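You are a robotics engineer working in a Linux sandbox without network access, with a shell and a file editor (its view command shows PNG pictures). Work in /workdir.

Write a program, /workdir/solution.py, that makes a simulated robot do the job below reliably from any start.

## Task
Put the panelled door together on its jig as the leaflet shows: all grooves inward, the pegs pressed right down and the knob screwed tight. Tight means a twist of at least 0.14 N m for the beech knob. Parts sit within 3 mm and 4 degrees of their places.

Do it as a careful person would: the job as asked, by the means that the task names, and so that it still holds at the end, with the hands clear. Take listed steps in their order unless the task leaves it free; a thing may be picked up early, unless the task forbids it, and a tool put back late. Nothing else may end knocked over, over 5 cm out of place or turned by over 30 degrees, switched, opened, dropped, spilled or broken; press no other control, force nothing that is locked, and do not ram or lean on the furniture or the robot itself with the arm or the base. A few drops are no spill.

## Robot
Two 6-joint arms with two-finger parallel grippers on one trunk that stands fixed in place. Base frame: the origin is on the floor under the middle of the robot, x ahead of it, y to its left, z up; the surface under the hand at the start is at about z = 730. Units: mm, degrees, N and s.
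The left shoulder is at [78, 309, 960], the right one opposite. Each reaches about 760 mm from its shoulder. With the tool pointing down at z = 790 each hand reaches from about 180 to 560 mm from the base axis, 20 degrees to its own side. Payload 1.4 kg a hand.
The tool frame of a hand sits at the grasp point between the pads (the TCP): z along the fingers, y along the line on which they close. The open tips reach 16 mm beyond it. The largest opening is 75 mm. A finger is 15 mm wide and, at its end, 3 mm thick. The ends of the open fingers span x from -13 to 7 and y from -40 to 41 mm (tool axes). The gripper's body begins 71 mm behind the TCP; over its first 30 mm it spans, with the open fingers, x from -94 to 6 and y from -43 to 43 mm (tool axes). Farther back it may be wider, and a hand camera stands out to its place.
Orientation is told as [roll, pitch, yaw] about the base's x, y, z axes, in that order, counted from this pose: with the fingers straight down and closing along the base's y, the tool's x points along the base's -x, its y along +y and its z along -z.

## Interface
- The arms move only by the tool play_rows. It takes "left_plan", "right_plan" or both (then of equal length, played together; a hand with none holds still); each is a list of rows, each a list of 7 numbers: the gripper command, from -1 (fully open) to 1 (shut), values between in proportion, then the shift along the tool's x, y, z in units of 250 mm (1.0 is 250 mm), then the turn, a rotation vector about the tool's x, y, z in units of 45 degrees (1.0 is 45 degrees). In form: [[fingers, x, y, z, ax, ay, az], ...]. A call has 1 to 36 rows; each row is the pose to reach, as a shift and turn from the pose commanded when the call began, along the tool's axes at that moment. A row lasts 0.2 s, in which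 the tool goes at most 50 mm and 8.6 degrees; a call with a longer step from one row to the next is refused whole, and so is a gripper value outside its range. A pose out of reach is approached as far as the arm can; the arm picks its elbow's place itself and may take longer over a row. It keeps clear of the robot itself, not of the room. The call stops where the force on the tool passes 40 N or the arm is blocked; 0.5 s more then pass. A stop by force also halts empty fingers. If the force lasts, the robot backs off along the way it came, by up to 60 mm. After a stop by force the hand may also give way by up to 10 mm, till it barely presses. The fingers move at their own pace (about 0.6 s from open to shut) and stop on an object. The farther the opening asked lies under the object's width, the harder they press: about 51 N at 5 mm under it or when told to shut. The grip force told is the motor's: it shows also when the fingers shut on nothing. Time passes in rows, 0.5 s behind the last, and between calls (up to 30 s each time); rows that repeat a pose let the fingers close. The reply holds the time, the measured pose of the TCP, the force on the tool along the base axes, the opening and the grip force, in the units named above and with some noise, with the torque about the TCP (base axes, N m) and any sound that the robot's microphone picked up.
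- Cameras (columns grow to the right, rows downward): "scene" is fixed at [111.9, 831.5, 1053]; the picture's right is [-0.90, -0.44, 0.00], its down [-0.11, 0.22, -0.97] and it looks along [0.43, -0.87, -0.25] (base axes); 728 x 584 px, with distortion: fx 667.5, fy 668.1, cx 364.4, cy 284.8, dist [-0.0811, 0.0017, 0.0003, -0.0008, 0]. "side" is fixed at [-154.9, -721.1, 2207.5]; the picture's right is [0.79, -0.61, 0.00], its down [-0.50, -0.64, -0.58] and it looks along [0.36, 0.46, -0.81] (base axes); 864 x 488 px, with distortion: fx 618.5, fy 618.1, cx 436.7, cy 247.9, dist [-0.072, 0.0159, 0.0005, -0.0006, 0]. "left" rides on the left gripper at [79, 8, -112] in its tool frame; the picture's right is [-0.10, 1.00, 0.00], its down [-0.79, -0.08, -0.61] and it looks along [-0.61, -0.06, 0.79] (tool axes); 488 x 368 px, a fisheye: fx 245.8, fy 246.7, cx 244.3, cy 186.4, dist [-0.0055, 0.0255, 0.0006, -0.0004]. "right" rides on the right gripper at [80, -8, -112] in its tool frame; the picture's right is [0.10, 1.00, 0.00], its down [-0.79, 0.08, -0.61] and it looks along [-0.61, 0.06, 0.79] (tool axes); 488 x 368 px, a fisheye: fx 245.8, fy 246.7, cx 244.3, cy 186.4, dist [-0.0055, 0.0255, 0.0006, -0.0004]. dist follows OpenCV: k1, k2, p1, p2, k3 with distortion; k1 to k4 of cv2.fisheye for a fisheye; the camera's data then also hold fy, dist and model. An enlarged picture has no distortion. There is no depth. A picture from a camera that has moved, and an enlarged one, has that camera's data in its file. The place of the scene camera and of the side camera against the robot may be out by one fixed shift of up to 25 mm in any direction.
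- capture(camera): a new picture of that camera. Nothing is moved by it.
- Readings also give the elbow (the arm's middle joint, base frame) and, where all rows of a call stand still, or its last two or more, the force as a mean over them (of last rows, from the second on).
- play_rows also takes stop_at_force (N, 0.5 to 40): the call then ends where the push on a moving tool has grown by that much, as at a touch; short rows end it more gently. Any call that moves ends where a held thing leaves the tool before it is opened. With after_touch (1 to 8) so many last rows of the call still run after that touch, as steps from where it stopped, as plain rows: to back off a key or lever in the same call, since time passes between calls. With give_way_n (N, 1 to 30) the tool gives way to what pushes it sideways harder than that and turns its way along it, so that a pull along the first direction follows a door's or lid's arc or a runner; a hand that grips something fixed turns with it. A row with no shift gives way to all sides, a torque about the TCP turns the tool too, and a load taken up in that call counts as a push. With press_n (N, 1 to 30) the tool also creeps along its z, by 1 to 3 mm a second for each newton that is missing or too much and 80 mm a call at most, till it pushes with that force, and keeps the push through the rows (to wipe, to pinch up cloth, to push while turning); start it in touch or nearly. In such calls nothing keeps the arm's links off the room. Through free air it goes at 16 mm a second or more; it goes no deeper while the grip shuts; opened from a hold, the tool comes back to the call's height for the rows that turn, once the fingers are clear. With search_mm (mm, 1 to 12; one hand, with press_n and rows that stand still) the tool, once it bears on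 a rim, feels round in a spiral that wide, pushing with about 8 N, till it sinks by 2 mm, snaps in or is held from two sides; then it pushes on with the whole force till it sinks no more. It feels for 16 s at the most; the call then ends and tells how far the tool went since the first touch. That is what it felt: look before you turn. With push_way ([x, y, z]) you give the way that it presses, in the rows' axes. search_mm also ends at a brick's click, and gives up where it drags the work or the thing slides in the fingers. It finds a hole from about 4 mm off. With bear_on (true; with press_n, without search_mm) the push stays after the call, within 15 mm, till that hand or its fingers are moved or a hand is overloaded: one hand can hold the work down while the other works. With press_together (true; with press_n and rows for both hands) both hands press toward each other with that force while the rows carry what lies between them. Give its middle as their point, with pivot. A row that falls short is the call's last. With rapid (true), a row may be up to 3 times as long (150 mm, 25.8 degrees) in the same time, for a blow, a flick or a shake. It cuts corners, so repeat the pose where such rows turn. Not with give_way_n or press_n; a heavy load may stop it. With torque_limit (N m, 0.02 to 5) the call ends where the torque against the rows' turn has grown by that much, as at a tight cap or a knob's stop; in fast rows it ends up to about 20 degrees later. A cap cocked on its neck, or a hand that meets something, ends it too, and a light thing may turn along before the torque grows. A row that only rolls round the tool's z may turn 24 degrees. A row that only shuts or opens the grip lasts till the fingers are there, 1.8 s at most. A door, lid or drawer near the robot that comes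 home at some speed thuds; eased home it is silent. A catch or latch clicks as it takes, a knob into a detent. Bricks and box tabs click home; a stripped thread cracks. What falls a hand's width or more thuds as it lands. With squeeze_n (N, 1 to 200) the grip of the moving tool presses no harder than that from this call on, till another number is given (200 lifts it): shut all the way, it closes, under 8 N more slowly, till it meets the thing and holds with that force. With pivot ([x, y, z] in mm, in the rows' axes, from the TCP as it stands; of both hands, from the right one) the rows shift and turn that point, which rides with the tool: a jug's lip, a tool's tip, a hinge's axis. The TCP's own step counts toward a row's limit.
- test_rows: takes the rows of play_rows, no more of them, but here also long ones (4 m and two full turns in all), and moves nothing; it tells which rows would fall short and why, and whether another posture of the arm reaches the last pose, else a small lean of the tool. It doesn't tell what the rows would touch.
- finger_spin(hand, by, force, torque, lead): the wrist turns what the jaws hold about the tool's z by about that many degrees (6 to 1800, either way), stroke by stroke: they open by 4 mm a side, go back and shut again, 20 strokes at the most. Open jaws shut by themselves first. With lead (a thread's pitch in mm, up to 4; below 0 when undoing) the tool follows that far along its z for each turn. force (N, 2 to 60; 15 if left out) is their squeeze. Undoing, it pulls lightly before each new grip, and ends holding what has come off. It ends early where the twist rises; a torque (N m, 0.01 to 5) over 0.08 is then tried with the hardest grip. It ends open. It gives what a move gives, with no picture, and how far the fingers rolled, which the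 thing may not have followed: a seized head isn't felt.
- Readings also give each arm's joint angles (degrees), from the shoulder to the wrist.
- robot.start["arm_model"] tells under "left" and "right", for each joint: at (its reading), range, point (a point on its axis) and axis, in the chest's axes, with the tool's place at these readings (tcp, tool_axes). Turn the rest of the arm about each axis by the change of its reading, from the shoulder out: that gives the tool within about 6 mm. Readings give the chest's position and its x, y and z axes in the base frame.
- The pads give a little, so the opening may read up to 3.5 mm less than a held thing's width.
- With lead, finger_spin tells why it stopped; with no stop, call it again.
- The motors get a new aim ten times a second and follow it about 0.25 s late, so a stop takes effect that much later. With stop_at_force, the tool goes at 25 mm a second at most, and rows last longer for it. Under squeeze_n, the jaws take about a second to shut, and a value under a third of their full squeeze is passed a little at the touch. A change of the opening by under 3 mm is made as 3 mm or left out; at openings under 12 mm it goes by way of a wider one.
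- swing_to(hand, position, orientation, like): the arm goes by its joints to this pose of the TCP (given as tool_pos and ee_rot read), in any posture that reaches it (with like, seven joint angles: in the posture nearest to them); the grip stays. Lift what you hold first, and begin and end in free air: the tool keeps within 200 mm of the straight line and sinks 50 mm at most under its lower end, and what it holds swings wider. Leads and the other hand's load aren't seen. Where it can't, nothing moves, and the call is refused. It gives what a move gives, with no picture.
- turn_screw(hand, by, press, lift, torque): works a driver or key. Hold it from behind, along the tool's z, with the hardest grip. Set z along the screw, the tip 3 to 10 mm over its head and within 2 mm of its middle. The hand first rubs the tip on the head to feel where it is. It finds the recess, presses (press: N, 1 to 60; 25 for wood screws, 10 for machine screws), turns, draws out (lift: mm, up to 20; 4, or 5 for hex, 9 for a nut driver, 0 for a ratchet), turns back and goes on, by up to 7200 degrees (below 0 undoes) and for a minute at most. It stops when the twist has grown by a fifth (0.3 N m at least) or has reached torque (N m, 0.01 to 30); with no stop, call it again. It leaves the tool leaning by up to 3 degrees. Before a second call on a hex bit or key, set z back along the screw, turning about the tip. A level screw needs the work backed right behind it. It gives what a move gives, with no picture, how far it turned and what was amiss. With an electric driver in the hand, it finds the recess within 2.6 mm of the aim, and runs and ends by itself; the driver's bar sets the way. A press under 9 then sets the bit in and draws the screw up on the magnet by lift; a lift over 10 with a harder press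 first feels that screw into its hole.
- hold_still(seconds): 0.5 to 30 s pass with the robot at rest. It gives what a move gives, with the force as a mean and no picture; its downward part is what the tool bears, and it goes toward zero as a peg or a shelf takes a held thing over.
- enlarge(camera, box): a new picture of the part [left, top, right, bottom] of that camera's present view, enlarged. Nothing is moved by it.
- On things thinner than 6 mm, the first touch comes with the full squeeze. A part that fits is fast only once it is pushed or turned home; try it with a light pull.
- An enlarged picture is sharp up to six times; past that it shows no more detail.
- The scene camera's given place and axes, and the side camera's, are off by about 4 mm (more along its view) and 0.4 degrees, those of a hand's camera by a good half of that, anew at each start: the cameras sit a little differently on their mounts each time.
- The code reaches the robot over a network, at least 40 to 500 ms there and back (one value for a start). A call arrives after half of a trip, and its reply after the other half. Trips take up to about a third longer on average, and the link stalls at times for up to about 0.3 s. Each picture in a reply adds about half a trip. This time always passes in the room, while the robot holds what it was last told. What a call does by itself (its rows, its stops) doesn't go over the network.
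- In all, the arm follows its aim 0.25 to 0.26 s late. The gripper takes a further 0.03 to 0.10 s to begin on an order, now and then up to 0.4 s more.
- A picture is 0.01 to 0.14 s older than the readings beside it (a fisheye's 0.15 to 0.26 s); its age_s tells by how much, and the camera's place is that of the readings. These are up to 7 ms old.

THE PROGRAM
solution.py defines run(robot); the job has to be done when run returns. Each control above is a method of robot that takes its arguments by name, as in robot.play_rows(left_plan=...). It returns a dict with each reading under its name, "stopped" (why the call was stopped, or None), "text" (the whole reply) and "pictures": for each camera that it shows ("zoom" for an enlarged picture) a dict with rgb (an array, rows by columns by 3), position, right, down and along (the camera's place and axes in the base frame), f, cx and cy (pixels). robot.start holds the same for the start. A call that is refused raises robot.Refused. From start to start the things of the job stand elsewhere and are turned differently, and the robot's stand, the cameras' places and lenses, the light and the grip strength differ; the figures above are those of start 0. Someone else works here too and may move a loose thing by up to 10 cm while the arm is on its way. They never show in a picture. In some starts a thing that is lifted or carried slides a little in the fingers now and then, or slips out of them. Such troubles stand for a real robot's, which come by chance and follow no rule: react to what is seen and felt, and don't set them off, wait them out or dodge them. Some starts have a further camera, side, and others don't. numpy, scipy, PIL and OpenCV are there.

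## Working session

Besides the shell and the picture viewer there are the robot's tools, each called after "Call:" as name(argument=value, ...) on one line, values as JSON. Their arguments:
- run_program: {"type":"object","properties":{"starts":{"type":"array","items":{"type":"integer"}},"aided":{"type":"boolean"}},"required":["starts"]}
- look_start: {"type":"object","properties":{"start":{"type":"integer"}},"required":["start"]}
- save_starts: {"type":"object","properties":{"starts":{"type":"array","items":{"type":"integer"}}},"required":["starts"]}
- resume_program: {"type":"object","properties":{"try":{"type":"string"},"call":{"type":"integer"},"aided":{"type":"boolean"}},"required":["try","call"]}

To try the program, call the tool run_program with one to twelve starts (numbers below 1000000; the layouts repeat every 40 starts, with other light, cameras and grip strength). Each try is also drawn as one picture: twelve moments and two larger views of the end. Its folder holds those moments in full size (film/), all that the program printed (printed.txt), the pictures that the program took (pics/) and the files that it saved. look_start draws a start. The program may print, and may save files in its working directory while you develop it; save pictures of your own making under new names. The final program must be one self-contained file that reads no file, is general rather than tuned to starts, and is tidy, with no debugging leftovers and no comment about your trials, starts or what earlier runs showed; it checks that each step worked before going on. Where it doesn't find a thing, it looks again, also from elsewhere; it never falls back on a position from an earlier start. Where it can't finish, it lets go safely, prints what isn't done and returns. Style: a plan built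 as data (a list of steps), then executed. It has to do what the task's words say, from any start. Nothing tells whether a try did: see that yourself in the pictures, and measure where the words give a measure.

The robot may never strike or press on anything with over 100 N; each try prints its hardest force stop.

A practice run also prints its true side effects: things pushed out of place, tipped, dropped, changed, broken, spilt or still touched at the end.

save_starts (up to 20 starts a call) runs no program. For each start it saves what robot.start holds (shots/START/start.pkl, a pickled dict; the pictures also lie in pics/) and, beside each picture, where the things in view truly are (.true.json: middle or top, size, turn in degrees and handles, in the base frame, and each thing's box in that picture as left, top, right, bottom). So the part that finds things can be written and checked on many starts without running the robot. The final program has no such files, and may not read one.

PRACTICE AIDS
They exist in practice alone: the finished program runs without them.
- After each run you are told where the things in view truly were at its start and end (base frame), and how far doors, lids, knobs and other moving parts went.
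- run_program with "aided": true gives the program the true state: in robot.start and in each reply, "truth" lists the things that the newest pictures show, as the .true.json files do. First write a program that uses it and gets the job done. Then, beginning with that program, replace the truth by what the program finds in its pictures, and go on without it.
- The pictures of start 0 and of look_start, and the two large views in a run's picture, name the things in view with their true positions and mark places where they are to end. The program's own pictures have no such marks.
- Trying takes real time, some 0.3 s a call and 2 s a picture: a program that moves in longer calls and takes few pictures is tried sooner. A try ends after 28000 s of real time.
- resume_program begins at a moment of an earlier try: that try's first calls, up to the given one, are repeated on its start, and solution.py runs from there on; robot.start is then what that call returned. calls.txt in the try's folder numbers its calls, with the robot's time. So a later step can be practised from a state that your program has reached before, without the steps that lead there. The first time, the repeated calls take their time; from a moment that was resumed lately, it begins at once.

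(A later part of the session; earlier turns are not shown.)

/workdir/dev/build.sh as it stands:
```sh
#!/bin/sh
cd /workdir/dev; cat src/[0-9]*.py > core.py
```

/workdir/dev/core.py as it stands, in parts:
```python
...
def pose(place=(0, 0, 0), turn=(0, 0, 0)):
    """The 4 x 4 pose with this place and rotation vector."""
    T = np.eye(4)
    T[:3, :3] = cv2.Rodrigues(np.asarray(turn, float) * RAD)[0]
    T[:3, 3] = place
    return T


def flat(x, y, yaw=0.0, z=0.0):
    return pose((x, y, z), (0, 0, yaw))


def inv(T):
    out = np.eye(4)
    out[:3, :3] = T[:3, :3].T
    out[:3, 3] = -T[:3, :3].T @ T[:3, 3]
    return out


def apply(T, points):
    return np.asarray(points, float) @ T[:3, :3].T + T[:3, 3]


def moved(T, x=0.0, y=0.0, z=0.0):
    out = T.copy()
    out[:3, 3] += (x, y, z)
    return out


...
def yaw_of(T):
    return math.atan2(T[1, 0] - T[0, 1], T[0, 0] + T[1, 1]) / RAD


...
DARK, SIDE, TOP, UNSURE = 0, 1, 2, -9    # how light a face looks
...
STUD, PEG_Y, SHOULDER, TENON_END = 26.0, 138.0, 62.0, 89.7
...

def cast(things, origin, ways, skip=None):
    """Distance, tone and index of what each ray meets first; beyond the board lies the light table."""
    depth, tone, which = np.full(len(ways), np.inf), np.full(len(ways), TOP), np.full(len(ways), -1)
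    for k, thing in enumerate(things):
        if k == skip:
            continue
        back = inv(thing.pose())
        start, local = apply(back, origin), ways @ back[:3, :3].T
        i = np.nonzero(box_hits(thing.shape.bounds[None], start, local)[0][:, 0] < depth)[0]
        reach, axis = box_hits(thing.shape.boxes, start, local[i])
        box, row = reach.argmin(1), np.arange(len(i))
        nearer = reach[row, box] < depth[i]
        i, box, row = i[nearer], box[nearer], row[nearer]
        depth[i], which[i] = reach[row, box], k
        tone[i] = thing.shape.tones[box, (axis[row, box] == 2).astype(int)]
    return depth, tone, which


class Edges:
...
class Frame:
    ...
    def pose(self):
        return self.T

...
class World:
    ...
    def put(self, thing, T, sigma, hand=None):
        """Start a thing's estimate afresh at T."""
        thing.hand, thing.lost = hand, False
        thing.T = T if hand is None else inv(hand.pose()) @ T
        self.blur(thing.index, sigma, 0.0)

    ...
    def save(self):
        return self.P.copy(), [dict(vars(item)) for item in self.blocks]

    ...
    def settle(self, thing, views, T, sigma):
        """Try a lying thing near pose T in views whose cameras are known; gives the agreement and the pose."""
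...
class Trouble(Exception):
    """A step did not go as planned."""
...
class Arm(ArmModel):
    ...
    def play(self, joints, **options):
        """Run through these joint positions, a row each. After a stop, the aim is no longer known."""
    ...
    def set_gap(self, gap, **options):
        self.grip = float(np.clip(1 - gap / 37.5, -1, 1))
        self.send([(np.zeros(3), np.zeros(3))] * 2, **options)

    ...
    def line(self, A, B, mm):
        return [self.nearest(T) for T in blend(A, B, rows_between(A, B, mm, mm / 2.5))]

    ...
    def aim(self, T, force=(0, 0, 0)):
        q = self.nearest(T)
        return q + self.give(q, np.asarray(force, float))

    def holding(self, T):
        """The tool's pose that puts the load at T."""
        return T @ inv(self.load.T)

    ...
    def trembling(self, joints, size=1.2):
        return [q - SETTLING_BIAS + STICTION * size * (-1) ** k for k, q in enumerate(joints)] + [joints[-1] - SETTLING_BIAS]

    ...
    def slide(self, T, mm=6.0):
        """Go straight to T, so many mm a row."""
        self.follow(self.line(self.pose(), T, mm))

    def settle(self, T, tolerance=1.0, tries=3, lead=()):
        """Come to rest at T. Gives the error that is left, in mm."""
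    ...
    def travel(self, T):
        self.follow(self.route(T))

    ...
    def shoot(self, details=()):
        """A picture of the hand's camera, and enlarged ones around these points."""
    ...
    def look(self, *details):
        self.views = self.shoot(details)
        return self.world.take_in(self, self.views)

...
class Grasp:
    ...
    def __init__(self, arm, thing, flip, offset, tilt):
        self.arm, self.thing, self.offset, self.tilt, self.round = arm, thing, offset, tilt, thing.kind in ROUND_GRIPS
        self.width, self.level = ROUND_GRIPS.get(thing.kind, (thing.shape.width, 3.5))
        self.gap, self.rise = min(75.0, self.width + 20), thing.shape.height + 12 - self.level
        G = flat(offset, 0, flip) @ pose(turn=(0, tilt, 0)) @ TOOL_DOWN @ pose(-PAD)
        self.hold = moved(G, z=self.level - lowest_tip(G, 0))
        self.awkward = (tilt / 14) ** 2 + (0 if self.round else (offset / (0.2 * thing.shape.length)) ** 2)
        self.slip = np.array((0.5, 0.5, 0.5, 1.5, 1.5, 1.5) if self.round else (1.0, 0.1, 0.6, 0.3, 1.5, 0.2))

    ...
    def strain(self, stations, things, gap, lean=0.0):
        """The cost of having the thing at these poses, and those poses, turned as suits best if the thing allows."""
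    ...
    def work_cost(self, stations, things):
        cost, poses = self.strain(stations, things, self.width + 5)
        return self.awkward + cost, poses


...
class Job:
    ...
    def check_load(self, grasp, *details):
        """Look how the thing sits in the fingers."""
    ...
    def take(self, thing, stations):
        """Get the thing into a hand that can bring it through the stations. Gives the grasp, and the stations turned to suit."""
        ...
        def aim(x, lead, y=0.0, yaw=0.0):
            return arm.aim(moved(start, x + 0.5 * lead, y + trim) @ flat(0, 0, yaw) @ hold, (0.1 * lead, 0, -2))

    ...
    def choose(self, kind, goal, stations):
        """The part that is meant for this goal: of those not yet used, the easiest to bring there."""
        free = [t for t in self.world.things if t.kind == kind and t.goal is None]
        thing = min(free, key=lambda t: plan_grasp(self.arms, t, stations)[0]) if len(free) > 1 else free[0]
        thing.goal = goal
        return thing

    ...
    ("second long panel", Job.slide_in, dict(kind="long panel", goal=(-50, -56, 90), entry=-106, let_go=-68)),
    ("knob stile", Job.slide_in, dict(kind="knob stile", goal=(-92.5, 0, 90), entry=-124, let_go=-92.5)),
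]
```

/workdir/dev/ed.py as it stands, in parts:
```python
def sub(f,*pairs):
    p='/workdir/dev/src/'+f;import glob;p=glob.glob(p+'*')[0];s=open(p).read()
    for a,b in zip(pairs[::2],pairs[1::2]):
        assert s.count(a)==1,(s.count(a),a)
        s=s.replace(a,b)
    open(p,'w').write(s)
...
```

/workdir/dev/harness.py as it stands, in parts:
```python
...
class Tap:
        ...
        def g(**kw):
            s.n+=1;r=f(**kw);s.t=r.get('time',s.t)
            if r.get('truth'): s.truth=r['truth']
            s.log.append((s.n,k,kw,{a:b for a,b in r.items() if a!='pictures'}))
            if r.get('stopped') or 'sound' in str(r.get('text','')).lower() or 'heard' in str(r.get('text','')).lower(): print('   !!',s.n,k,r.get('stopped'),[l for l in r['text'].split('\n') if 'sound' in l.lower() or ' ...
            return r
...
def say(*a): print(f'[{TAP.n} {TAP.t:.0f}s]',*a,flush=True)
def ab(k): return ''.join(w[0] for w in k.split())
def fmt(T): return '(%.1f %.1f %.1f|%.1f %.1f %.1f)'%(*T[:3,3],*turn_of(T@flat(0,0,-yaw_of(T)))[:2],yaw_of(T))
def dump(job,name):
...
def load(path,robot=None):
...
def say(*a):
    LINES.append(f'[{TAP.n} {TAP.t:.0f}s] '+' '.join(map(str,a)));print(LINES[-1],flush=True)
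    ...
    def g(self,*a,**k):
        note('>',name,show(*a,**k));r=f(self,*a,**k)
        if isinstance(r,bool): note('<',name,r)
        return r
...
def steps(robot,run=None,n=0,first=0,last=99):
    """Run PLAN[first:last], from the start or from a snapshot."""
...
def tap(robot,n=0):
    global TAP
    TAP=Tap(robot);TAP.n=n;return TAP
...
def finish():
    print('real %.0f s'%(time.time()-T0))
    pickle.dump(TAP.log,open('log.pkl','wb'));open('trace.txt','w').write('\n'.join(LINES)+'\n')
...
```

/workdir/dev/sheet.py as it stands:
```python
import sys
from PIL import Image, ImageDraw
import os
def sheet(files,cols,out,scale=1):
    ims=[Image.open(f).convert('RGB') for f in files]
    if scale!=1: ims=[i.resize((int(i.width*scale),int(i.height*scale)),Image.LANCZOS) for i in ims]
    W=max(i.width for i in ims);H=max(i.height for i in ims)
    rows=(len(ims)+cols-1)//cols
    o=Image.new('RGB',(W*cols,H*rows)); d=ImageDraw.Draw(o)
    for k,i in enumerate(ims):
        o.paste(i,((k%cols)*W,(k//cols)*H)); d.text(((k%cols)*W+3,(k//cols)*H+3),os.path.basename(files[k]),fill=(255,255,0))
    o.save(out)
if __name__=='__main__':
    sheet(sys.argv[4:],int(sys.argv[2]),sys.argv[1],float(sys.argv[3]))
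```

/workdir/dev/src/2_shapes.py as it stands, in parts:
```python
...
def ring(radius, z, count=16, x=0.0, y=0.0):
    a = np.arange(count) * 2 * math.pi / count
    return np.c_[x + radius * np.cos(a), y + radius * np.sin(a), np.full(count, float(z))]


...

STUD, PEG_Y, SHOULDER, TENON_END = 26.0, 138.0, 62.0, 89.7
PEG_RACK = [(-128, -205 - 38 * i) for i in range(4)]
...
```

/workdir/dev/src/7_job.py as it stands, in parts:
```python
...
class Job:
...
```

View /workdir/start0/pics/000_scene.png

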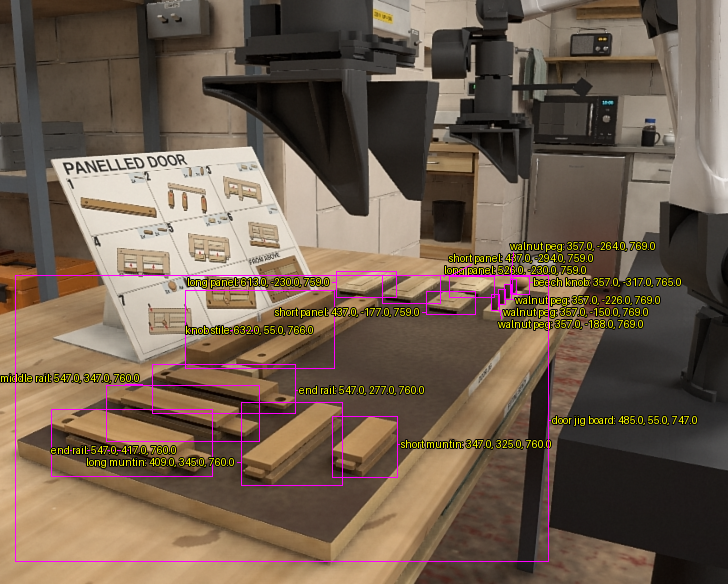

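```bash
cd /workdir; python3 dev/sheet.py /tmp/s.png 2 1.0 runs/022_start8/look_0550.jpg runs/022_start8/look_0553.jpg runs/022_start8/pics/613_right.png runs/022_start8/pics/617_zoom.png
```

```text
(no output)
```

View /tmp/s.png

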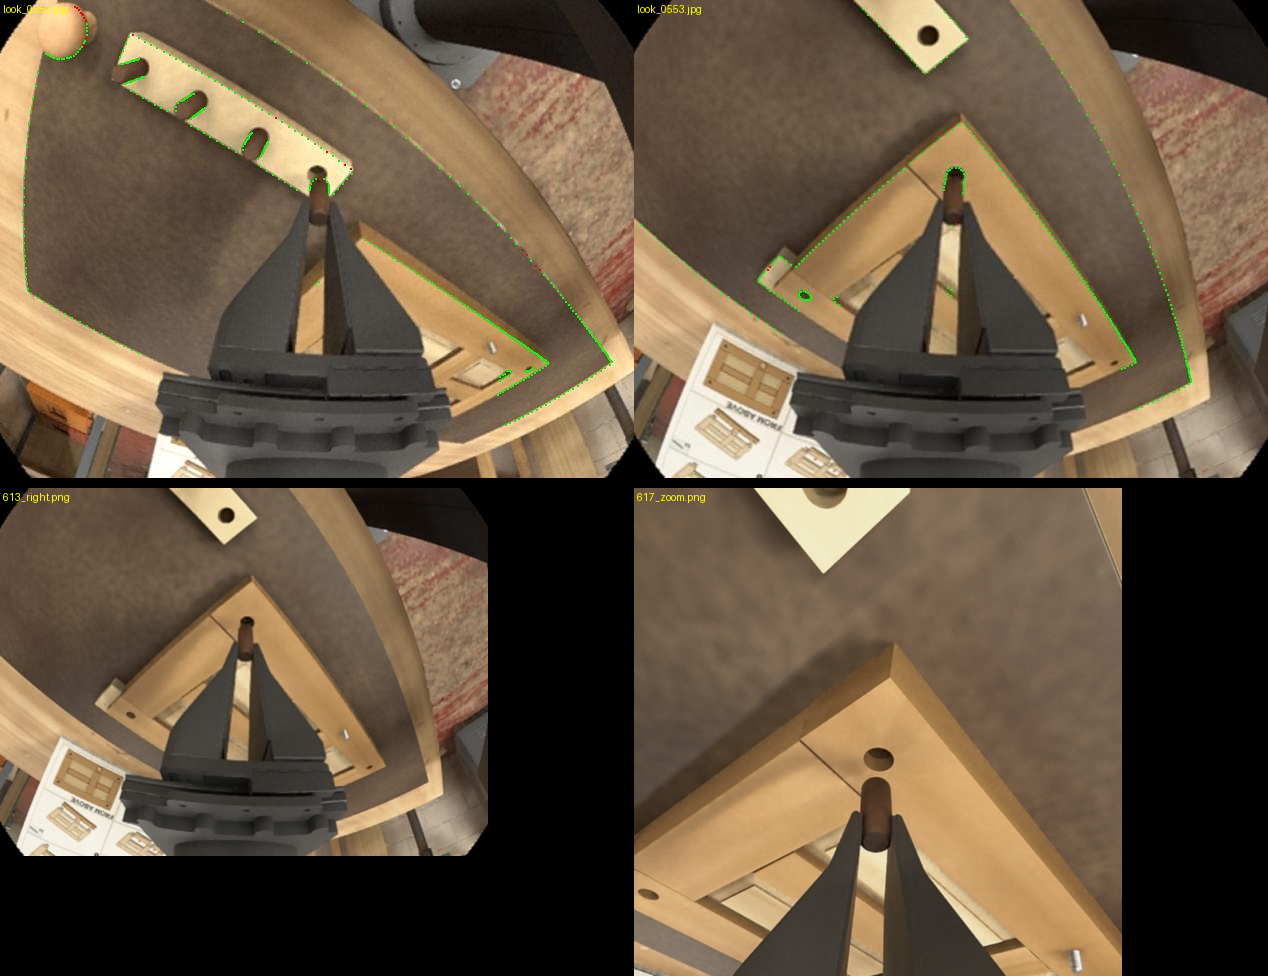

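```bash
cd /workdir; cat dev/ed.py dev/dbg.py; python3 - <<'E'
import sys;sys.path.insert(0,'dev')
from ed import *
sub('3','''        tone[i] = thing.shape.tones[box, (axis[row, box] == 2).astype(int)]
''','''        tone[i] = thing.shape.tones[box, (axis[row, box] == 2).astype(int)]
        for *middle, radius in thing.shape.holes:
            tone[i[np.linalg.norm(start + local[i] * depth[i, None] - middle, axis=1) < radius + margin]] = UNSURE
''','def cast(things, origin, ways, skip=None):','def cast(things, origin, ways, skip=None, margin=-1.0):')
E
grep -n "cast(\|seen_at(" dev/src/*.py
```

```text
def sub(f,*pairs):
    p='/workdir/dev/src/'+f;import glob;p=glob.glob(p+'*')[0];s=open(p).read()
    for a,b in zip(pairs[::2],pairs[1::2]):
        assert s.count(a)==1,(s.count(a),a)
        s=s.replace(a,b)
    open(p,'w').write(s)
def between(f,a,b,new):
    import glob;p=glob.glob('/workdir/dev/src/'+f+'*')[0];s=open(p).read();assert s.count(a)==1,(s.count(a),a);i=s.index(a);j=s.index(b,i+len(a)) if b else len(s);open(p,'w').write(s[:i]+new+s[j:])
import numpy as np, cv2
from PIL import Image
import core
def overlay(world,arm,views,k=1.5):
    out=[]
    for v in views:
        im=cv2.resize(v.rgb,None,fx=k,fy=k,interpolation=cv2.INTER_CUBIC)
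        for e in world.edges:
            if e.view is not v: continue
            px,J,pm=e.linearise();r=(px*e.normals).sum(1)-e.found
            for p,a,s,m in zip(px,r,e.strength,pm):
                q=np.round((p+.5)*k-.5).astype(int);ok=abs(a)<.4+.4*m and s>.5*v.contrast
                im[max(q[1],0):q[1]+2,max(q[0],0):q[0]+2]=(0,255,0) if ok else (255,0,0)
        out.append(im)
    H=max(i.shape[0] for i in out)
    return np.hstack([np.pad(i,((0,H-i.shape[0]),(0,0),(0,0))) for i in out])
def save(im,f): Image.fromarray(im).save(f)
LAYOUT=[('hinge stile',69,0,90),('knob stile',147,0,90),('end rail',62,222,0),('end rail',62,362,0),('middle rail',62,292,0),('long muntin',-76,290,90),('short muntin',-138,270,90),('long panel',128,-285,90),('long panel',41,-285,90),('short panel',-48,-232,90),('short panel',-48,-349,90),('knob',-128,-372,0)]
import json,glob,os
def pic(f):
    p=json.load(open(f[:-4]+'.json'));p['rgb']=np.array(Image.open(f).convert('RGB'));return p
def looks(run):
    out=[]
    for f in sorted(glob.glob(f'/workdir/runs/{run}/pics/*.png'),key=lambda f:int(os.path.basename(f).split('_')[0])):
        n,c=os.path.basename(f)[:-4].split('_')[:2]
        if int(n)==0: continue
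        if c=='zoom': out[-1][2].append(f)
        else: out.append((int(n),c,[f]))
    return out
dev/src/3_vision.py:84:        ok[ok] = cast(screens, view.camera[:3, 3], unit(local[ok]) @ view.camera[:3, :3].T)[2] < 0
dev/src/3_vision.py:154:def cast(things, origin, ways, skip=None, margin=-1.0):
dev/src/3_vision.py:208:def seen_at(view, things, pixels, skip=None):
dev/src/3_vision.py:209:    return cast(things, view.camera[:3, 3], view.rays(pixels) @ view.camera[:3, :3].T, skip)[:2]
dev/src/3_vision.py:225:    (depth0, tone0), (depth1, tone1) = (seen_at(view, things, px + offset * normals) for offset in (-0.04, 0.04))
dev/src/3_vision.py:230:    below, above = (seen_at(view, things, px[i] + offset * normals[i])[1] for offset in (-2.5, 2.5))
dev/src/3_vision.py:245:        depth, behind = seen_at(view, things, px + offset * normals, skip)
dev/src/5_arm.py:261:                hidden = cast([self.world.base], eye, unit(point + ring(25, 0, 4) - eye))[2].max() >= 0
```

```bash
cd /workdir; python3 - <<'E'
import sys;sys.path.insert(0,'dev')
from ed import *
sub('3','''        for *middle, radius in thing.shape.holes:
            tone[i[np.linalg.norm(start + local[i] * depth[i, None] - middle, axis=1) < radius + margin]] = UNSURE
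''','''        for *middle, radius in thing.shape.holes if skip is not None else ():
            tone[i[np.linalg.norm(start + local[i] * depth[i, None] - middle, axis=1) < radius + 1.5]] = UNSURE
''','def cast(things, origin, ways, skip=None, margin=-1.0):','def cast(things, origin, ways, skip=None):',
'''beyond the board lies the light table."""''','''beyond the board lies the light table.

    With skip, that thing is left out and the holes count too: this gives the background of its outline.
    """''')
sub('6','(0.5, 0.5, 0.5, 1.5, 1.5, 1.5) if self.round','(0.3, 0.1, 0.4, 0.4, 1.0, 1.0) if self.round')
E
sh dev/build.sh
cat > solution.py <<'E'
import sys;sys.path.insert(0,'/workdir/dev')
from harness import *
import harness
def run(robot):
    r=tap(robot,542);job=load('/workdir/runs/020_start8/snap_542.pkl',r);W=job.world
    try:
        ks=[t for t in W.things if t.kind=='knob stile'][0]
        def hole(z): return flat(*apply(ks.T,ks.shape.holes[0][:3])[:2],0,z)
        st=[hole(38),hole(2)]
        for a in job.arms: a.idle=False
        t=job.choose('peg',hole(0),st);g,(s0,s1)=job.take(t,st);a=g.arm;a.set_gap(0,squeeze_n=200)
        a.travel(a.holding(s0));job.check_load(g,hole(28)[:3,3]);say('hole',fmt(hole(0)),a.name,g.tilt,fmt(t.pose()))
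        hold=inv(t.T)
        def at(z): return flat(*hole(0)[:2,3],yaw_of(s0),z)@hold
        def show(tag,pic=True):
            tr=''
            if pic:
                v=a.shoot([hole(22)[:3,3]]);dbg.save(v[1].rgb,f'z_{TAP().n}.jpg')
                tr=[(np.array(x['centre'])-(435,55,767),x.get('tilt')) for x in (TAP().truth or []) if 'peg' in x['name'] and x['centre'][1]>-120]
            say(tag,fmt(t.pose()),a.reply[a.name+'_ft_force'],a.gap,tr)
        TAP=lambda:harness.TAP
        a.settle(at(23),0.7,lead=a.line(a.pose(),at(24),5));show('over')
        a.play(a.trembling([a.aim(at(23-k)) for k in range(10)]));show('in')
        for F in (3,6,10,15,20,25):
            z=t.pose()[2,3];a.play(a.trembling([a.aim(at(z-2),(0,0,-F))]*6));show(F)
        a.play(a.trembling([a.aim(at(t.pose()[2,3]+k),(0,0,-F)) for k,F in enumerate((15,8,4,2,2,2))]));show('relaxed')
    finally: finish()
E
```

```text
(no output)
```

Call:
resume_program(try="020_start8", call=542, aided=true)

```text
start 8: the program ran to its end; ended at 1142 s after 39 calls; force stops 0; side effects: door front stile is still touched; door peg0 is still touched; picture: runs/023_start8/film.png
truly, at the start (base frame, mm): knob stile middle [582.0, 55.0, 766.0], turned -90.0 degrees; end rail middle [497.0, 277.0, 760.0], turned -90.0 degrees; end rail middle [497.0, 417.0, 760.0], turned -90.0 degrees; middle rail middle [497.0, 347.0, 760.0], turned -90.0 degrees; long muntin middle [359.0, 345.0, 760.0], turned -90.0 degrees; short muntin middle [297.0, 325.0, 760.0], turned -90.0 degrees; long panel middle [563.0, -230.0, 759.0], turned -90.0 degrees; short panel middle [387.0, -177.0, 759.0], turned -90.0 degrees; long panel middle [476.0, -230.0, 759.0], turned -90.0 degrees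; short panel middle [387.0, -294.0, 759.0], turned -90.0 degrees; walnut peg middle [307.0, -150.0, 769.0], turned -90.0 degrees; walnut peg middle [307.0, -188.0, 769.0], turned -90.0 degrees; walnut peg middle [307.0, -226.0, 769.0], turned -90.0 degrees; walnut peg middle [307.0, -264.0, 769.0], turned -90.0 degrees; beech knob middle [307.0, -317.0, 765.0], turned -90.0 degrees; door jig board middle [435.0, 55.0, 747.0], turned -90.0 degrees
truly, at the end (base frame, mm): knob stile middle [342.0, 55.0, 766.0], turned -90.0 degrees; end rail middle [422.0, -86.0, 760.0], turned -90.0 degrees; end rail middle [424.0, 195.0, 760.0], turned 90.0 degrees; middle rail middle [424.0, 81.0, 760.0], turned -90.0 degrees; long muntin middle [423.0, -1.0, 760.0], turned 90.0 degrees; short muntin middle [423.0, 137.0, 760.0], turned 90.0 degrees; long panel middle [384.0, -1.0, 759.0], turned 90.0 degrees; short panel middle [462.0, 137.0, 759.0], turned -90.0 degrees; long panel middle [461.0, -1.0, 759.0], turned -90.0 degrees; short panel middle [384.0, 137.0, 759.0], turned -90.0 degrees; walnut peg middle [344.0, -84.0, 770.0], turned -77.0 degrees; walnut peg middle [307.0, -188.0, 769.0], turned -90.0 degrees; walnut peg middle [307.0, -226.0, 769.0], turned -90.0 degrees; walnut peg middle [307.0, -264.0, 769.0], turned -90.0 degrees; beech knob middle [307.0, -317.0, 765.0], turned -90.0 degrees; door jig board middle [435.0, 55.0, 747.0], turned -90.0 degrees
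[554 1120s] hole (-90.6 -138.4 0.0|0.0 0.0 0.0) right 0 (-89.2 -139.3 39.8|-0.7 0.7 44.7)
[557 1124s] over (-89.9 -138.3 22.7|-0.1 0.2 44.9) [-0.1, -0.4, 0.1] 8.8 [(array([ -90., -138.,   23.]), 1)]
[560 1127s] in (-90.0 -138.5 15.7|-0.1 0.1 45.1) [-0.2, -1.5, 1.5] 8.8 [(array([ -91., -138.,   17.]), 1)]
[563 1129s] 3 (-90.8 -138.3 7.1|-0.1 -0.1 45.2) [0.7, -0.7, 0.2] 8.8 [(array([ -91., -138.,    8.]), 1)]
   !! 564 play_rows None ['heard: snap']
[566 1132s] 6 (-90.3 -138.9 1.9|-0.4 0.2 45.1) [0.3, 1.6, 4.8] 8.8 [(array([ -91., -138.,    3.]), 1)]
[569 1134s] 10 (-90.9 -138.2 1.4|-0.3 0.0 45.2) [0.6, 0.4, 9.5] 8.8 [(array([ -91., -138.,    3.]), 1)]
[572 1136s] 15 (-90.7 -139.0 0.9|-0.3 0.0 45.2) [0.7, -0.4, 15.0] 8.8 [(array([ -91., -138.,    3.]), 1)]
[575 1138s] 20 (-90.5 -138.6 -0.6|-0.2 -0.1 45.4) [-1.4, 1.1, 19.4] 8.8 [(array([ -91., -138.,    3.]), 0)]
[578 1140s] 25 (-91.0 -139.1 -6.0|-0.6 0.2 45.1) [0.9, 0.5, 22.4] 8.8 [(array([ -91., -138.,    3.]), 1)]
[581 1142s] relaxed (-91.1 -139.2 -3.7|-0.3 0.2 45.2) [-0.8, -0.8, 0.6] 8.8 [(array([ -91., -139.,    3.]), 1)]
real 77 s
```

```bash
cd /workdir; python3 - <<'E'
import pickle,glob
for f in sorted(glob.glob('runs/*/log.pkl')):
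    try: L=pickle.load(open(f,'rb'))
    except Exception as e: continue
    for e in L:
        if isinstance(e,tuple) and len(e)==4 and 'heard' in e[3].get('text',''):
            print(f,e[0],[l for l in e[3]['text'].split('\n') if 'heard' in l], [k for k in e[3] if 'hear' in k or 'sound' in k])
L=pickle.load(open('runs/023_start8/log.pkl','rb'))
print([e for e in L if e[0]==564][0][3])
E
python3 dev/sheet.py /tmp/s.png 3 0.85 runs/023_start8/z_557.jpg runs/023_start8/z_560.jpg runs/023_start8/z_566.jpg runs/023_start8/z_581.jpg runs/023_start8/look_0554.jpg; ls pics dev/*.png /tmp/*.png 2>/dev/null | head -40
```

```text
/tmp/f_a.png
/tmp/f_b.png
/tmp/f_c.png
/tmp/f_d.png
/tmp/f_e.png
/tmp/f_f.png
/tmp/f_g.png
/tmp/f_h.png
/tmp/f_i.png
/tmp/f_j.png
/tmp/f_l.png
/tmp/f_m.png
/tmp/f_o.png
/tmp/f_p.png
/tmp/f_q.png
/tmp/f_r.png
/tmp/f_s.png
/tmp/f_t.png
/tmp/g_0_left.png
/tmp/g_0_right.png
/tmp/g_10_left.png
/tmp/g_10_right.png
/tmp/g_11_left.png
/tmp/g_11_right.png
/tmp/g_12_left.png
/tmp/g_12_right.png
/tmp/g_13_left.png
/tmp/g_13_right.png
/tmp/g_14_left.png
/tmp/g_14_right.png
/tmp/g_15_left.png
/tmp/g_15_right.png
/tmp/g_16_left.png
/tmp/g_16_right.png
/tmp/g_17_left.png
/tmp/g_17_right.png
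/tmp/g_18_left.png
/tmp/g_18_right.png
/tmp/g_19_left.png
/tmp/g_19_right.pngTraceback (most recent call last):
  File "<stdin>", line 6, in <module>
AttributeError: 'numpy.ndarray' object has no attribute 'get'
```

View /tmp/s.png

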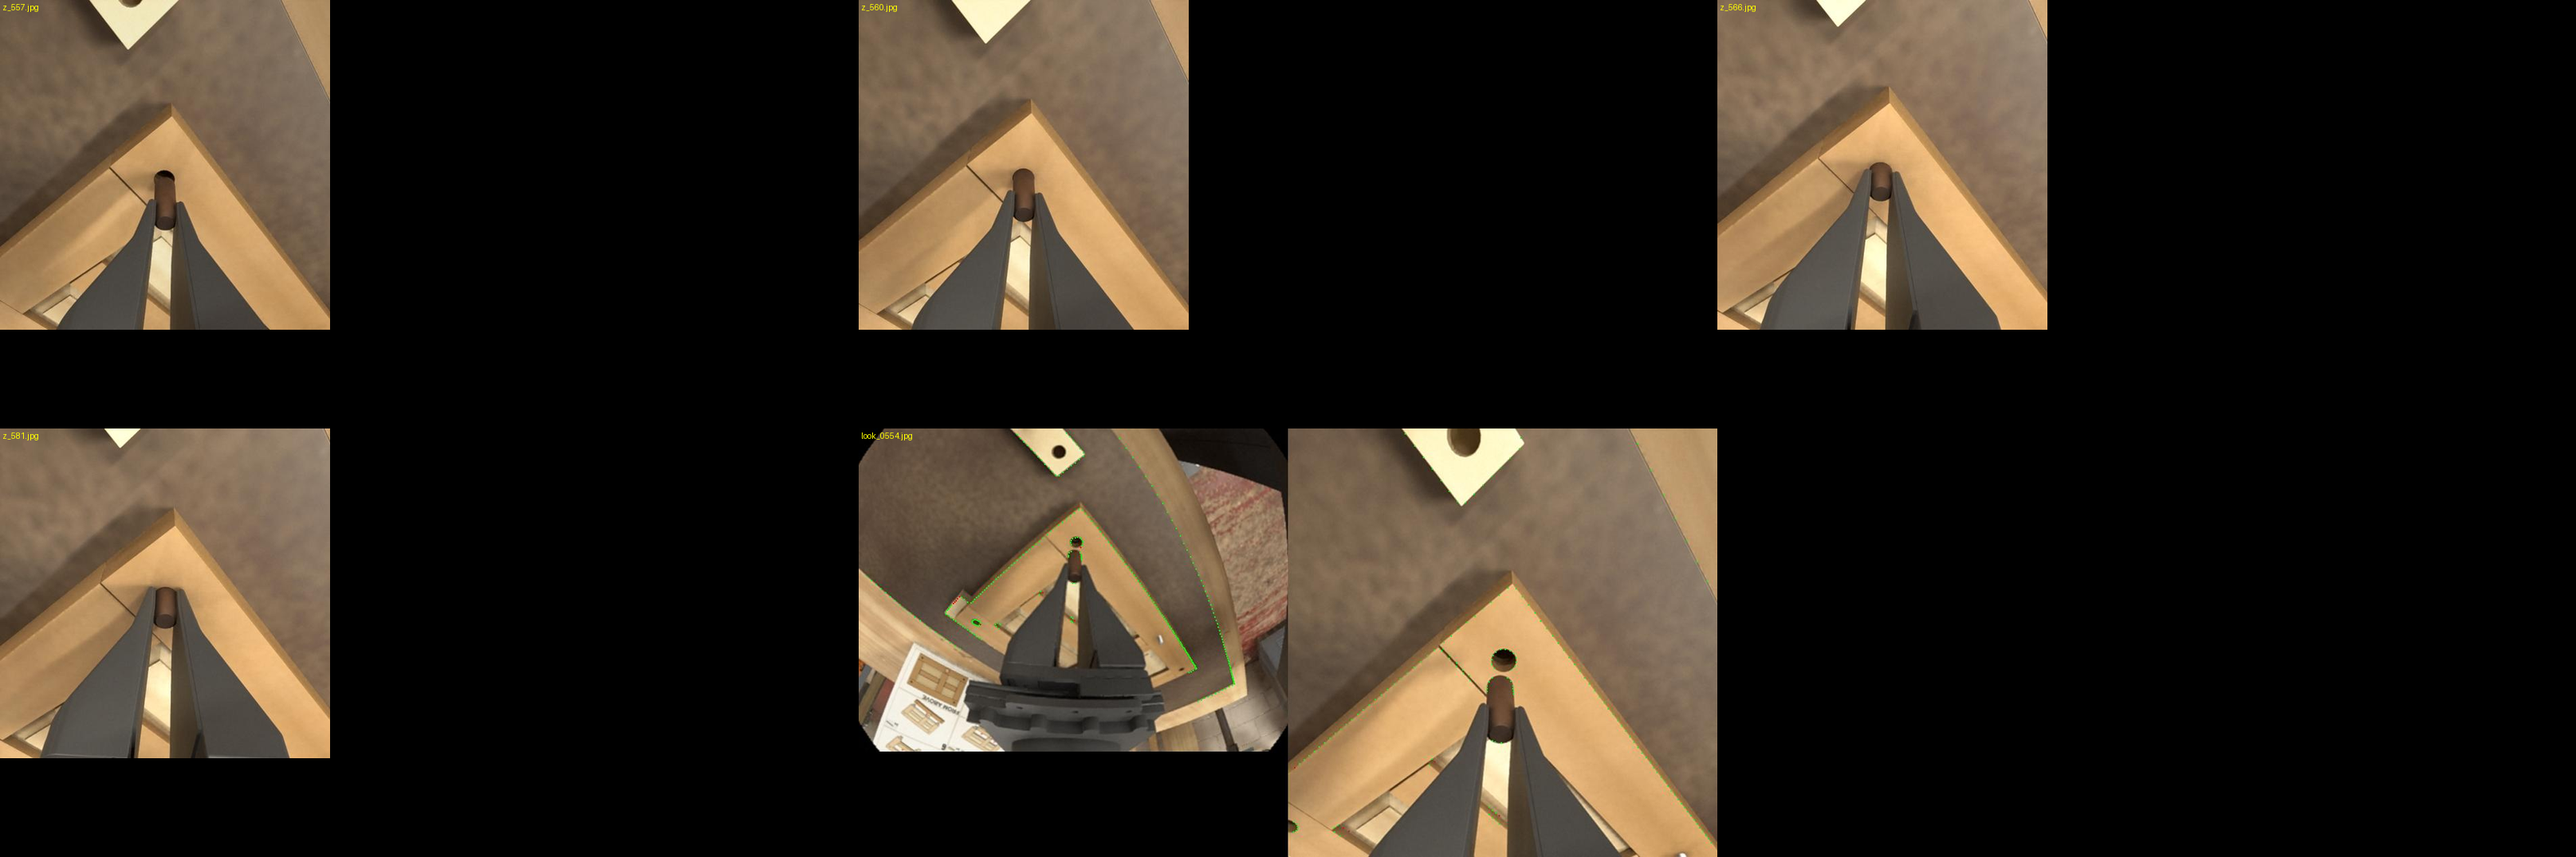

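```bash
cd /workdir; python3 - <<'E'
import pickle,glob
for f in sorted(glob.glob('runs/*/log.pkl')):
    try: L=pickle.load(open(f,'rb'))
    except Exception as e: continue
    for e in L:
        if isinstance(e,tuple) and len(e)==4 and isinstance(e[3],dict) and 'heard' in e[3].get('text',''):
            print(f,e[0],[l for l in e[3]['text'].split('\n') if 'heard' in l], [k for k in e[3] if 'hear' in k or 'sound' in k])
L=pickle.load(open('runs/023_start8/log.pkl','rb'))
d=[e for e in L if e[0]==564][0][3];d.pop('truth',0);print(d)
E
ls runs; ls runs/003*/pics runs/004*/pics | grep -i zoom | grep png| head -30; ls -t /tmp/*.png | tail -30 | tr '\n' ' '
```

```text
runs/023_start8/log.pkl 564 ['heard: snap'] ['heard']
{'stopped': None, 'text': "time: 1131.5\nleft_tool_pos: [278.3, 421.6, 999.2]\nleft_ee_rot: [2.3, -0.7, -1.1]\nleft_ft_force: [0.0, -0.1, -0.2]\nleft_moment: [0.02, -0.02, -0.03]\nleft_finger_gap: 25.5\nleft_gripper_force: 0.1\nleft_joint angles: [-23.7, 2.3, 0.0, 97.8, 78.4, 91.8, -24.7]\nleft_elbow: [88.0, 312.1, 1224.0]\nright_tool_pos: [343.4, -82.7, 792.6]\nright_ee_rot: [1.1, -0.4, 43.1]\nright_ft_force: [0.3, 1.6, 4.8]\nright_moment: [-0.03, 0.0, -0.02]\nright_finger_gap: 8.8\nright_gripper_force: 36.8\nright_joint angles: [37.6, 38.7, 0.0, 96.8, 44.1, 88.8, -5.5]\nright_elbow: [206.9, -187.1, 1166.0]\nright joints allow a turn about the tool's z of: [130.0, -110.0]\nchest position: [-0.0, 0.2, 959.9]\nchest axes: [[1.0, 0.0, 0.0001], [0.0, 1.0, 0.0], [-0.0001, 0.0, 1.0]]\nheard: snap", 'time': 1131.5, 'left_tool_pos': [278.3, 421.6, 999.2], 'left_ee_rot': [2.3, -0.7, -1.1], 'left_ft_force': [0.0, -0.1, -0.2], 'left_moment': [0.02, -0.02, -0.03], 'left_finger_gap': 25.5, 'left_gripper_force': 0.1, 'left_joint angles': [-23.7, 2.3, 0.0, 97.8, 78.4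, 91.8, -24.7], 'left_elbow': [88.0, 312.1, 1224.0], 'right_tool_pos': [343.4, -82.7, 792.6], 'right_ee_rot': [1.1, -0.4, 43.1], 'right_ft_force': [0.3, 1.6, 4.8], 'right_moment': [-0.03, 0.0, -0.02], 'right_finger_gap': 8.8, 'right_gripper_force': 36.8, 'right_joint angles': [37.6, 38.7, 0.0, 96.8, 44.1, 88.8, -5.5], 'right_elbow': [206.9, -187.1, 1166.0], "right joints allow a turn about the tool's z of": [130.0, -110.0], 'chest position': [-0.0, 0.2, 959.9], 'chest axes': [[1.0, 0.0, 0.0001], [0.0, 1.0, 0.0], [-0.0001, 0.0, 1.0]], 'heard': 'snap'}
003_start1
004_start1
005_start1
006_start1
007_start27
007_start6
008_start1
009_start1
010_start1
010_start2
011_start5
011_start8
012_start2
012_start34
012_start5
013_start8
014_start8
015_start8
016_start8
017_start8
018_start8
019_start8
020_start8
021_start8
022_start8
023_start8
001_zoom.png
001_zoom.png
002_zoom.png
003_zoom.png
004_zoom.png
005_zoom.png
006_zoom.png
007_zoom.png
008_zoom.png
009_zoom.png
011_zoom.png
012_zoom.png
/tmp/f_f.png /tmp/f_e.png /tmp/f_d.png /tmp/f_c.png /tmp/f_b.png /tmp/f_a.png /tmp/s1.png /tmp/o1.png /tmp/p0.png /tmp/p3.png /tmp/p21.png /tmp/p5.png /tmp/ov_t.png /tmp/ov_s.png /tmp/ov_r.png /tmp/ov_q.png /tmp/ov_p.png /tmp/ov_o.png /tmp/ov_m.png /tmp/ov_l.png /tmp/ov_j.png /tmp/ov_i.png /tmp/ov_h.png /tmp/ov_g.png /tmp/ov_f.png /tmp/ov_e.png /tmp/ov_d.png /tmp/ov_c.png /tmp/ov_b.png /tmp/ov_a.png 
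```

```bash
cd /workdir; ls runs/003*/pics runs/004*/pics | grep png | tr '\n' ' '; python3 dev/sheet.py /tmp/s.png 4 0.45 runs/003_start1/pics/*zoom.png runs/004_start1/pics/*zoom.png
```

```text
000_left.png 000_right.png 000_scene.png 000_side.png 001_zoom.png 000_left.png 000_right.png 000_scene.png 000_side.png 001_zoom.png 002_zoom.png 003_zoom.png 004_zoom.png 005_zoom.png 006_zoom.png 007_zoom.png 008_zoom.png 009_zoom.png 011_zoom.png 012_zoom.png 
```

View /tmp/s.png

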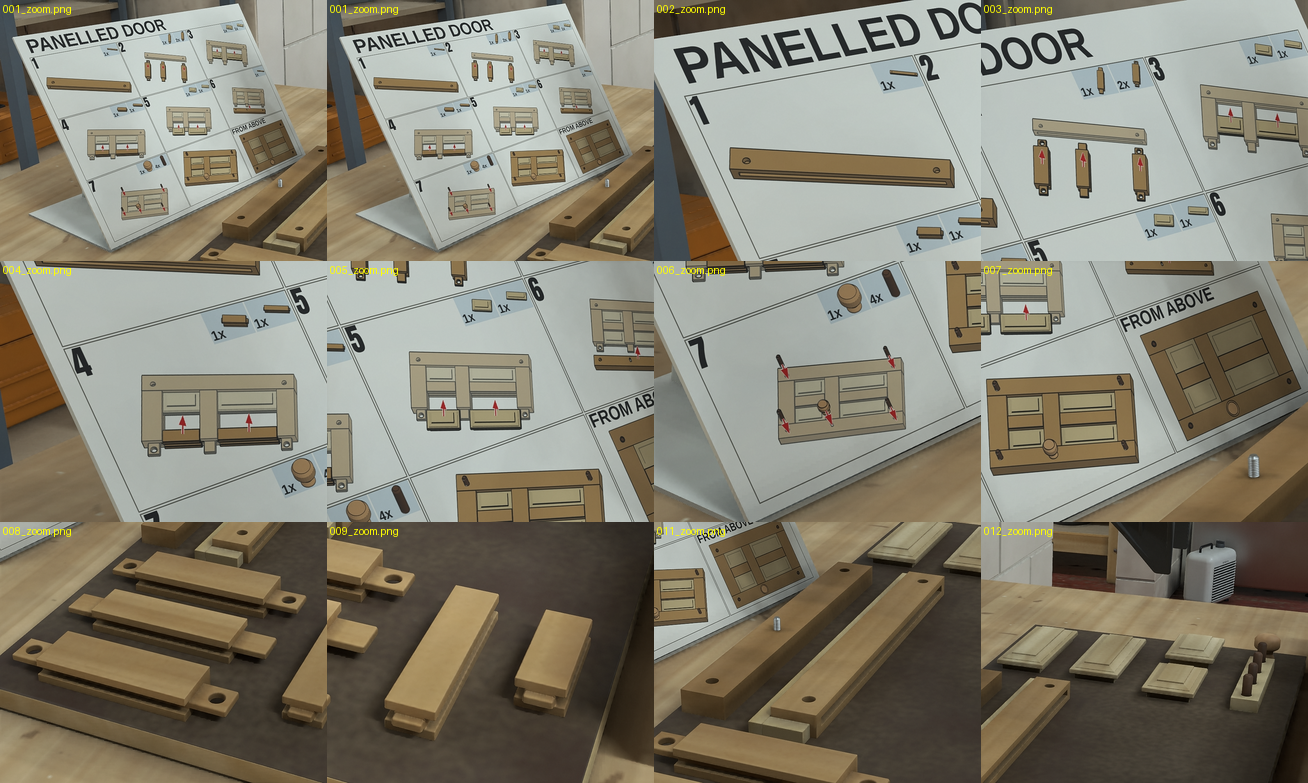

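View /workdir/runs/004_start1/pics/007_zoom.png

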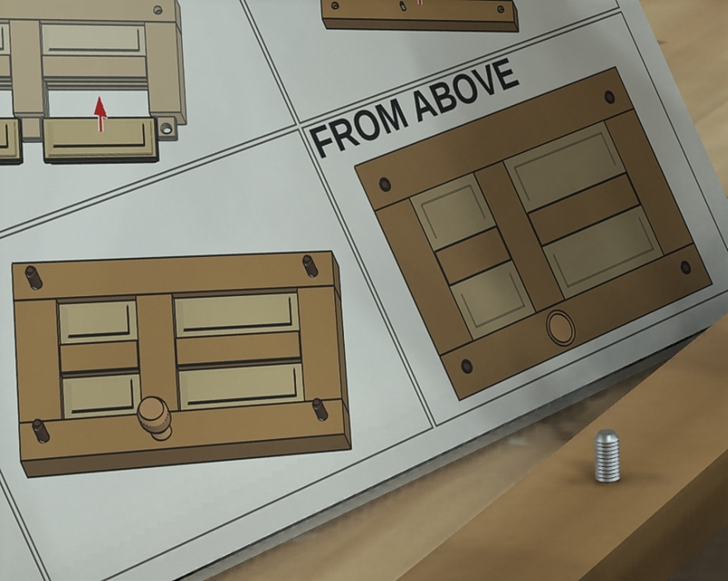

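```bash
cd /workdir; python3 - <<'E'
import sys;sys.path.insert(0,'dev')
from ed import *
s=open('dev/src/7_job.py').read()
s+='''
    # -- pegs and knob

    def part(self, kind):
        return next(thing for thing in self.world.things if thing.kind == kind)

    def set_in(self, kind, stile, spot, mouth):
        """Take a peg or the knob and lower it past the mouth of its seat, a spot on a stile.

        Gives the grasp, and the tool's pose as a function of the load's height.
        """
        def seat(z, yaw=0.0):
            return flat(*apply(stile.T, (*spot, 0))[:2], yaw, z)

        stations = [seat(mouth + 18), seat(mouth - 14)]
        thing = self.choose(kind, stations[1], stations)
        grasp, (over, _) = self.take(thing, stations)
        arm = grasp.arm

        def tool(z):
            return arm.holding(seat(z, yaw_of(over)))

        for aside in ring(0, 0, 1), *ring(1.8, 0, 4), *ring(3.2, 0, 6):
            arm.travel(tool(mouth + 18))
            self.check_load(grasp, seat(mouth + 8)[:3, 3])
            way = [moved(tool(mouth + 3 - k), *np.ravel(aside)) for k in range(10)]
            arm.settle(way[0], 0.7, lead=arm.line(arm.pose(), moved(way[0], z=1), 5))
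            arm.play(arm.trembling([arm.aim(T) for T in way]))
            if thing.pose()[2, 3] < mouth - 3:
                return grasp, tool
        raise Trouble(f"the {kind} does not find its seat")

    def press_peg(self, stile, hole):
        stile = self.part(stile)
        x, y, mouth, _ = stile.shape.holes[hole]
        grasp, tool = self.set_in("peg", stile, (x, y), mouth)
        arm, peg, snapped = grasp.arm, grasp.thing, False
        for force in (3, 6, 9, 12, 15, 18, 21):
            arm.play(arm.trembling([arm.aim(tool(peg.pose()[2, 3] - 2), (0, 0, -force))] * 6))
            if snapped:
                break
            snapped = "snap" in arm.reply.get("heard", "")
        arm.play(arm.trembling([arm.aim(tool(peg.pose()[2, 3] + 1), (0, 0, -force * k)) for k in (0.6, 0.3, 0, 0)]))
        arm.set_gap(grasp.gap)
        arm.load = None
        self.world.put(peg, flat(*apply(stile.T, (x, y, 0))[:2], 0, PEG_HOME), (0.2, 0.2, 3, 0, 0, 0))
        arm.slide(moved(arm.pose(), z=grasp.rise), 4)
        arm.look(peg.T[:3, 3] + (0, 0, 30))
        peg.fixed = True
        if not snapped and peg.T[2, 3] > PEG_HOME + 1:
            raise Trouble("the peg is not right down")
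'''
open('dev/src/7_job.py','w').write(s)
sub('2','STUD, PEG_Y, SHOULDER, TENON_END = 26.0, 138.0, 62.0, 89.7','STUD, PEG_Y, PEG_HOME, TENON_END = 26.0, 138.0, 3.0, 89.7')
sub('8','''let_go=-92.5)),
''','''let_go=-92.5)),
    ("right peg of the hinge stile", Job.press_peg, dict(stile="hinge stile", hole=0)),
    ("left peg of the hinge stile", Job.press_peg, dict(stile="hinge stile", hole=1)),
    ("left peg of the knob stile", Job.press_peg, dict(stile="knob stile", hole=1)),
    ("right peg of the knob stile", Job.press_peg, dict(stile="knob stile", hole=0)),
''')
sub('6','''        cost, poses = self.strain(stations, things, self.width + 5)
''','''        if self.thing.kind == "knob" and self.tilt:
            return math.inf, None
        cost, poses = self.strain(stations, things, self.width + 5)
''')
E
sh dev/build.sh; sed -i "s/'(%.1f %.1f %.1f|%.1f %.1f %.1f)'/'(%.1f %.1f %.1f|%.1f %.1f %.1f)'/" dev/harness.py
cat > solution.py <<'E'
import sys;sys.path.insert(0,'/workdir/dev')
from harness import *
import harness
def run(robot):
    steps(robot,'020_start8',542,10)
E
```

```text
(no output)
```

Call:
resume_program(try="020_start8", call=542)

```text
start 8: the program ran to its end; ended at 1373 s after 129 calls; force stops 0; side effects: none; picture: runs/024_start8/film.png
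truly, at the start (base frame, mm): knob stile middle [582.0, 55.0, 766.0], turned -90.0 degrees; end rail middle [497.0, 277.0, 760.0], turned -90.0 degrees; end rail middle [497.0, 417.0, 760.0], turned -90.0 degrees; middle rail middle [497.0, 347.0, 760.0], turned -90.0 degrees; long muntin middle [359.0, 345.0, 760.0], turned -90.0 degrees; short muntin middle [297.0, 325.0, 760.0], turned -90.0 degrees; long panel middle [563.0, -230.0, 759.0], turned -90.0 degrees; short panel middle [387.0, -177.0, 759.0], turned -90.0 degrees; long panel middle [476.0, -230.0, 759.0], turned -90.0 degrees; short panel middle [387.0, -294.0, 759.0], turned -90.0 degrees; walnut peg middle [307.0, -150.0, 769.0], turned -90.0 degrees; walnut peg middle [307.0, -188.0, 769.0], turned -90.0 degrees; walnut peg middle [307.0, -226.0, 769.0], turned -90.0 degrees; walnut peg middle [307.0, -264.0, 769.0], turned -90.0 degrees; beech knob middle [307.0, -317.0, 765.0], turned -90.0 degrees; door jig board middle [435.0, 55.0, 747.0], turned -90.0 degrees
truly, at the end (base frame, mm): knob stile middle [339.0, 56.0, 766.0], turned -89.0 degrees; end rail middle [422.0, -85.0, 760.0], turned -90.0 degrees; end rail middle [423.0, 195.0, 760.0], turned 90.0 degrees; middle rail middle [423.0, 81.0, 760.0], turned -90.0 degrees; long muntin middle [423.0, -1.0, 760.0], turned 90.0 degrees; short muntin middle [423.0, 137.0, 760.0], turned 90.0 degrees; long panel middle [384.0, -1.0, 759.0], turned 90.0 degrees; short panel middle [462.0, 137.0, 759.0], turned -90.0 degrees; long panel middle [461.0, -1.0, 759.0], turned -90.0 degrees; short panel middle [384.0, 137.0, 759.0], turned -90.0 degrees; walnut peg middle [501.0, -83.0, 770.0], turned -2.0 degrees; walnut peg middle [501.0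, 193.0, 770.0], turned 136.0 degrees; walnut peg middle [342.0, 193.0, 780.0], turned -61.0 degrees; walnut peg middle [307.0, -264.0, 769.0], turned -90.0 degrees; beech knob middle [307.0, -317.0, 765.0], turned -90.0 degrees; door jig board middle [435.0, 55.0, 747.0], turned -90.0 degrees
   !! 589 play_rows None ['heard: snap']
[595 1204s] 10 right peg of the hinge stile (from 542) (65.9 -138.4 4.6|0.0 0.0 0.0)
   !! 637 play_rows None ['heard: snap']
[643 1314s] 11 left peg of the hinge stile (from 595) (66.1 138.0 4.2|0.0 0.0 0.0)
[671 1373s] TROUBLE the peg is not right down
[671 1373s] SNAP 
real 384 s
```

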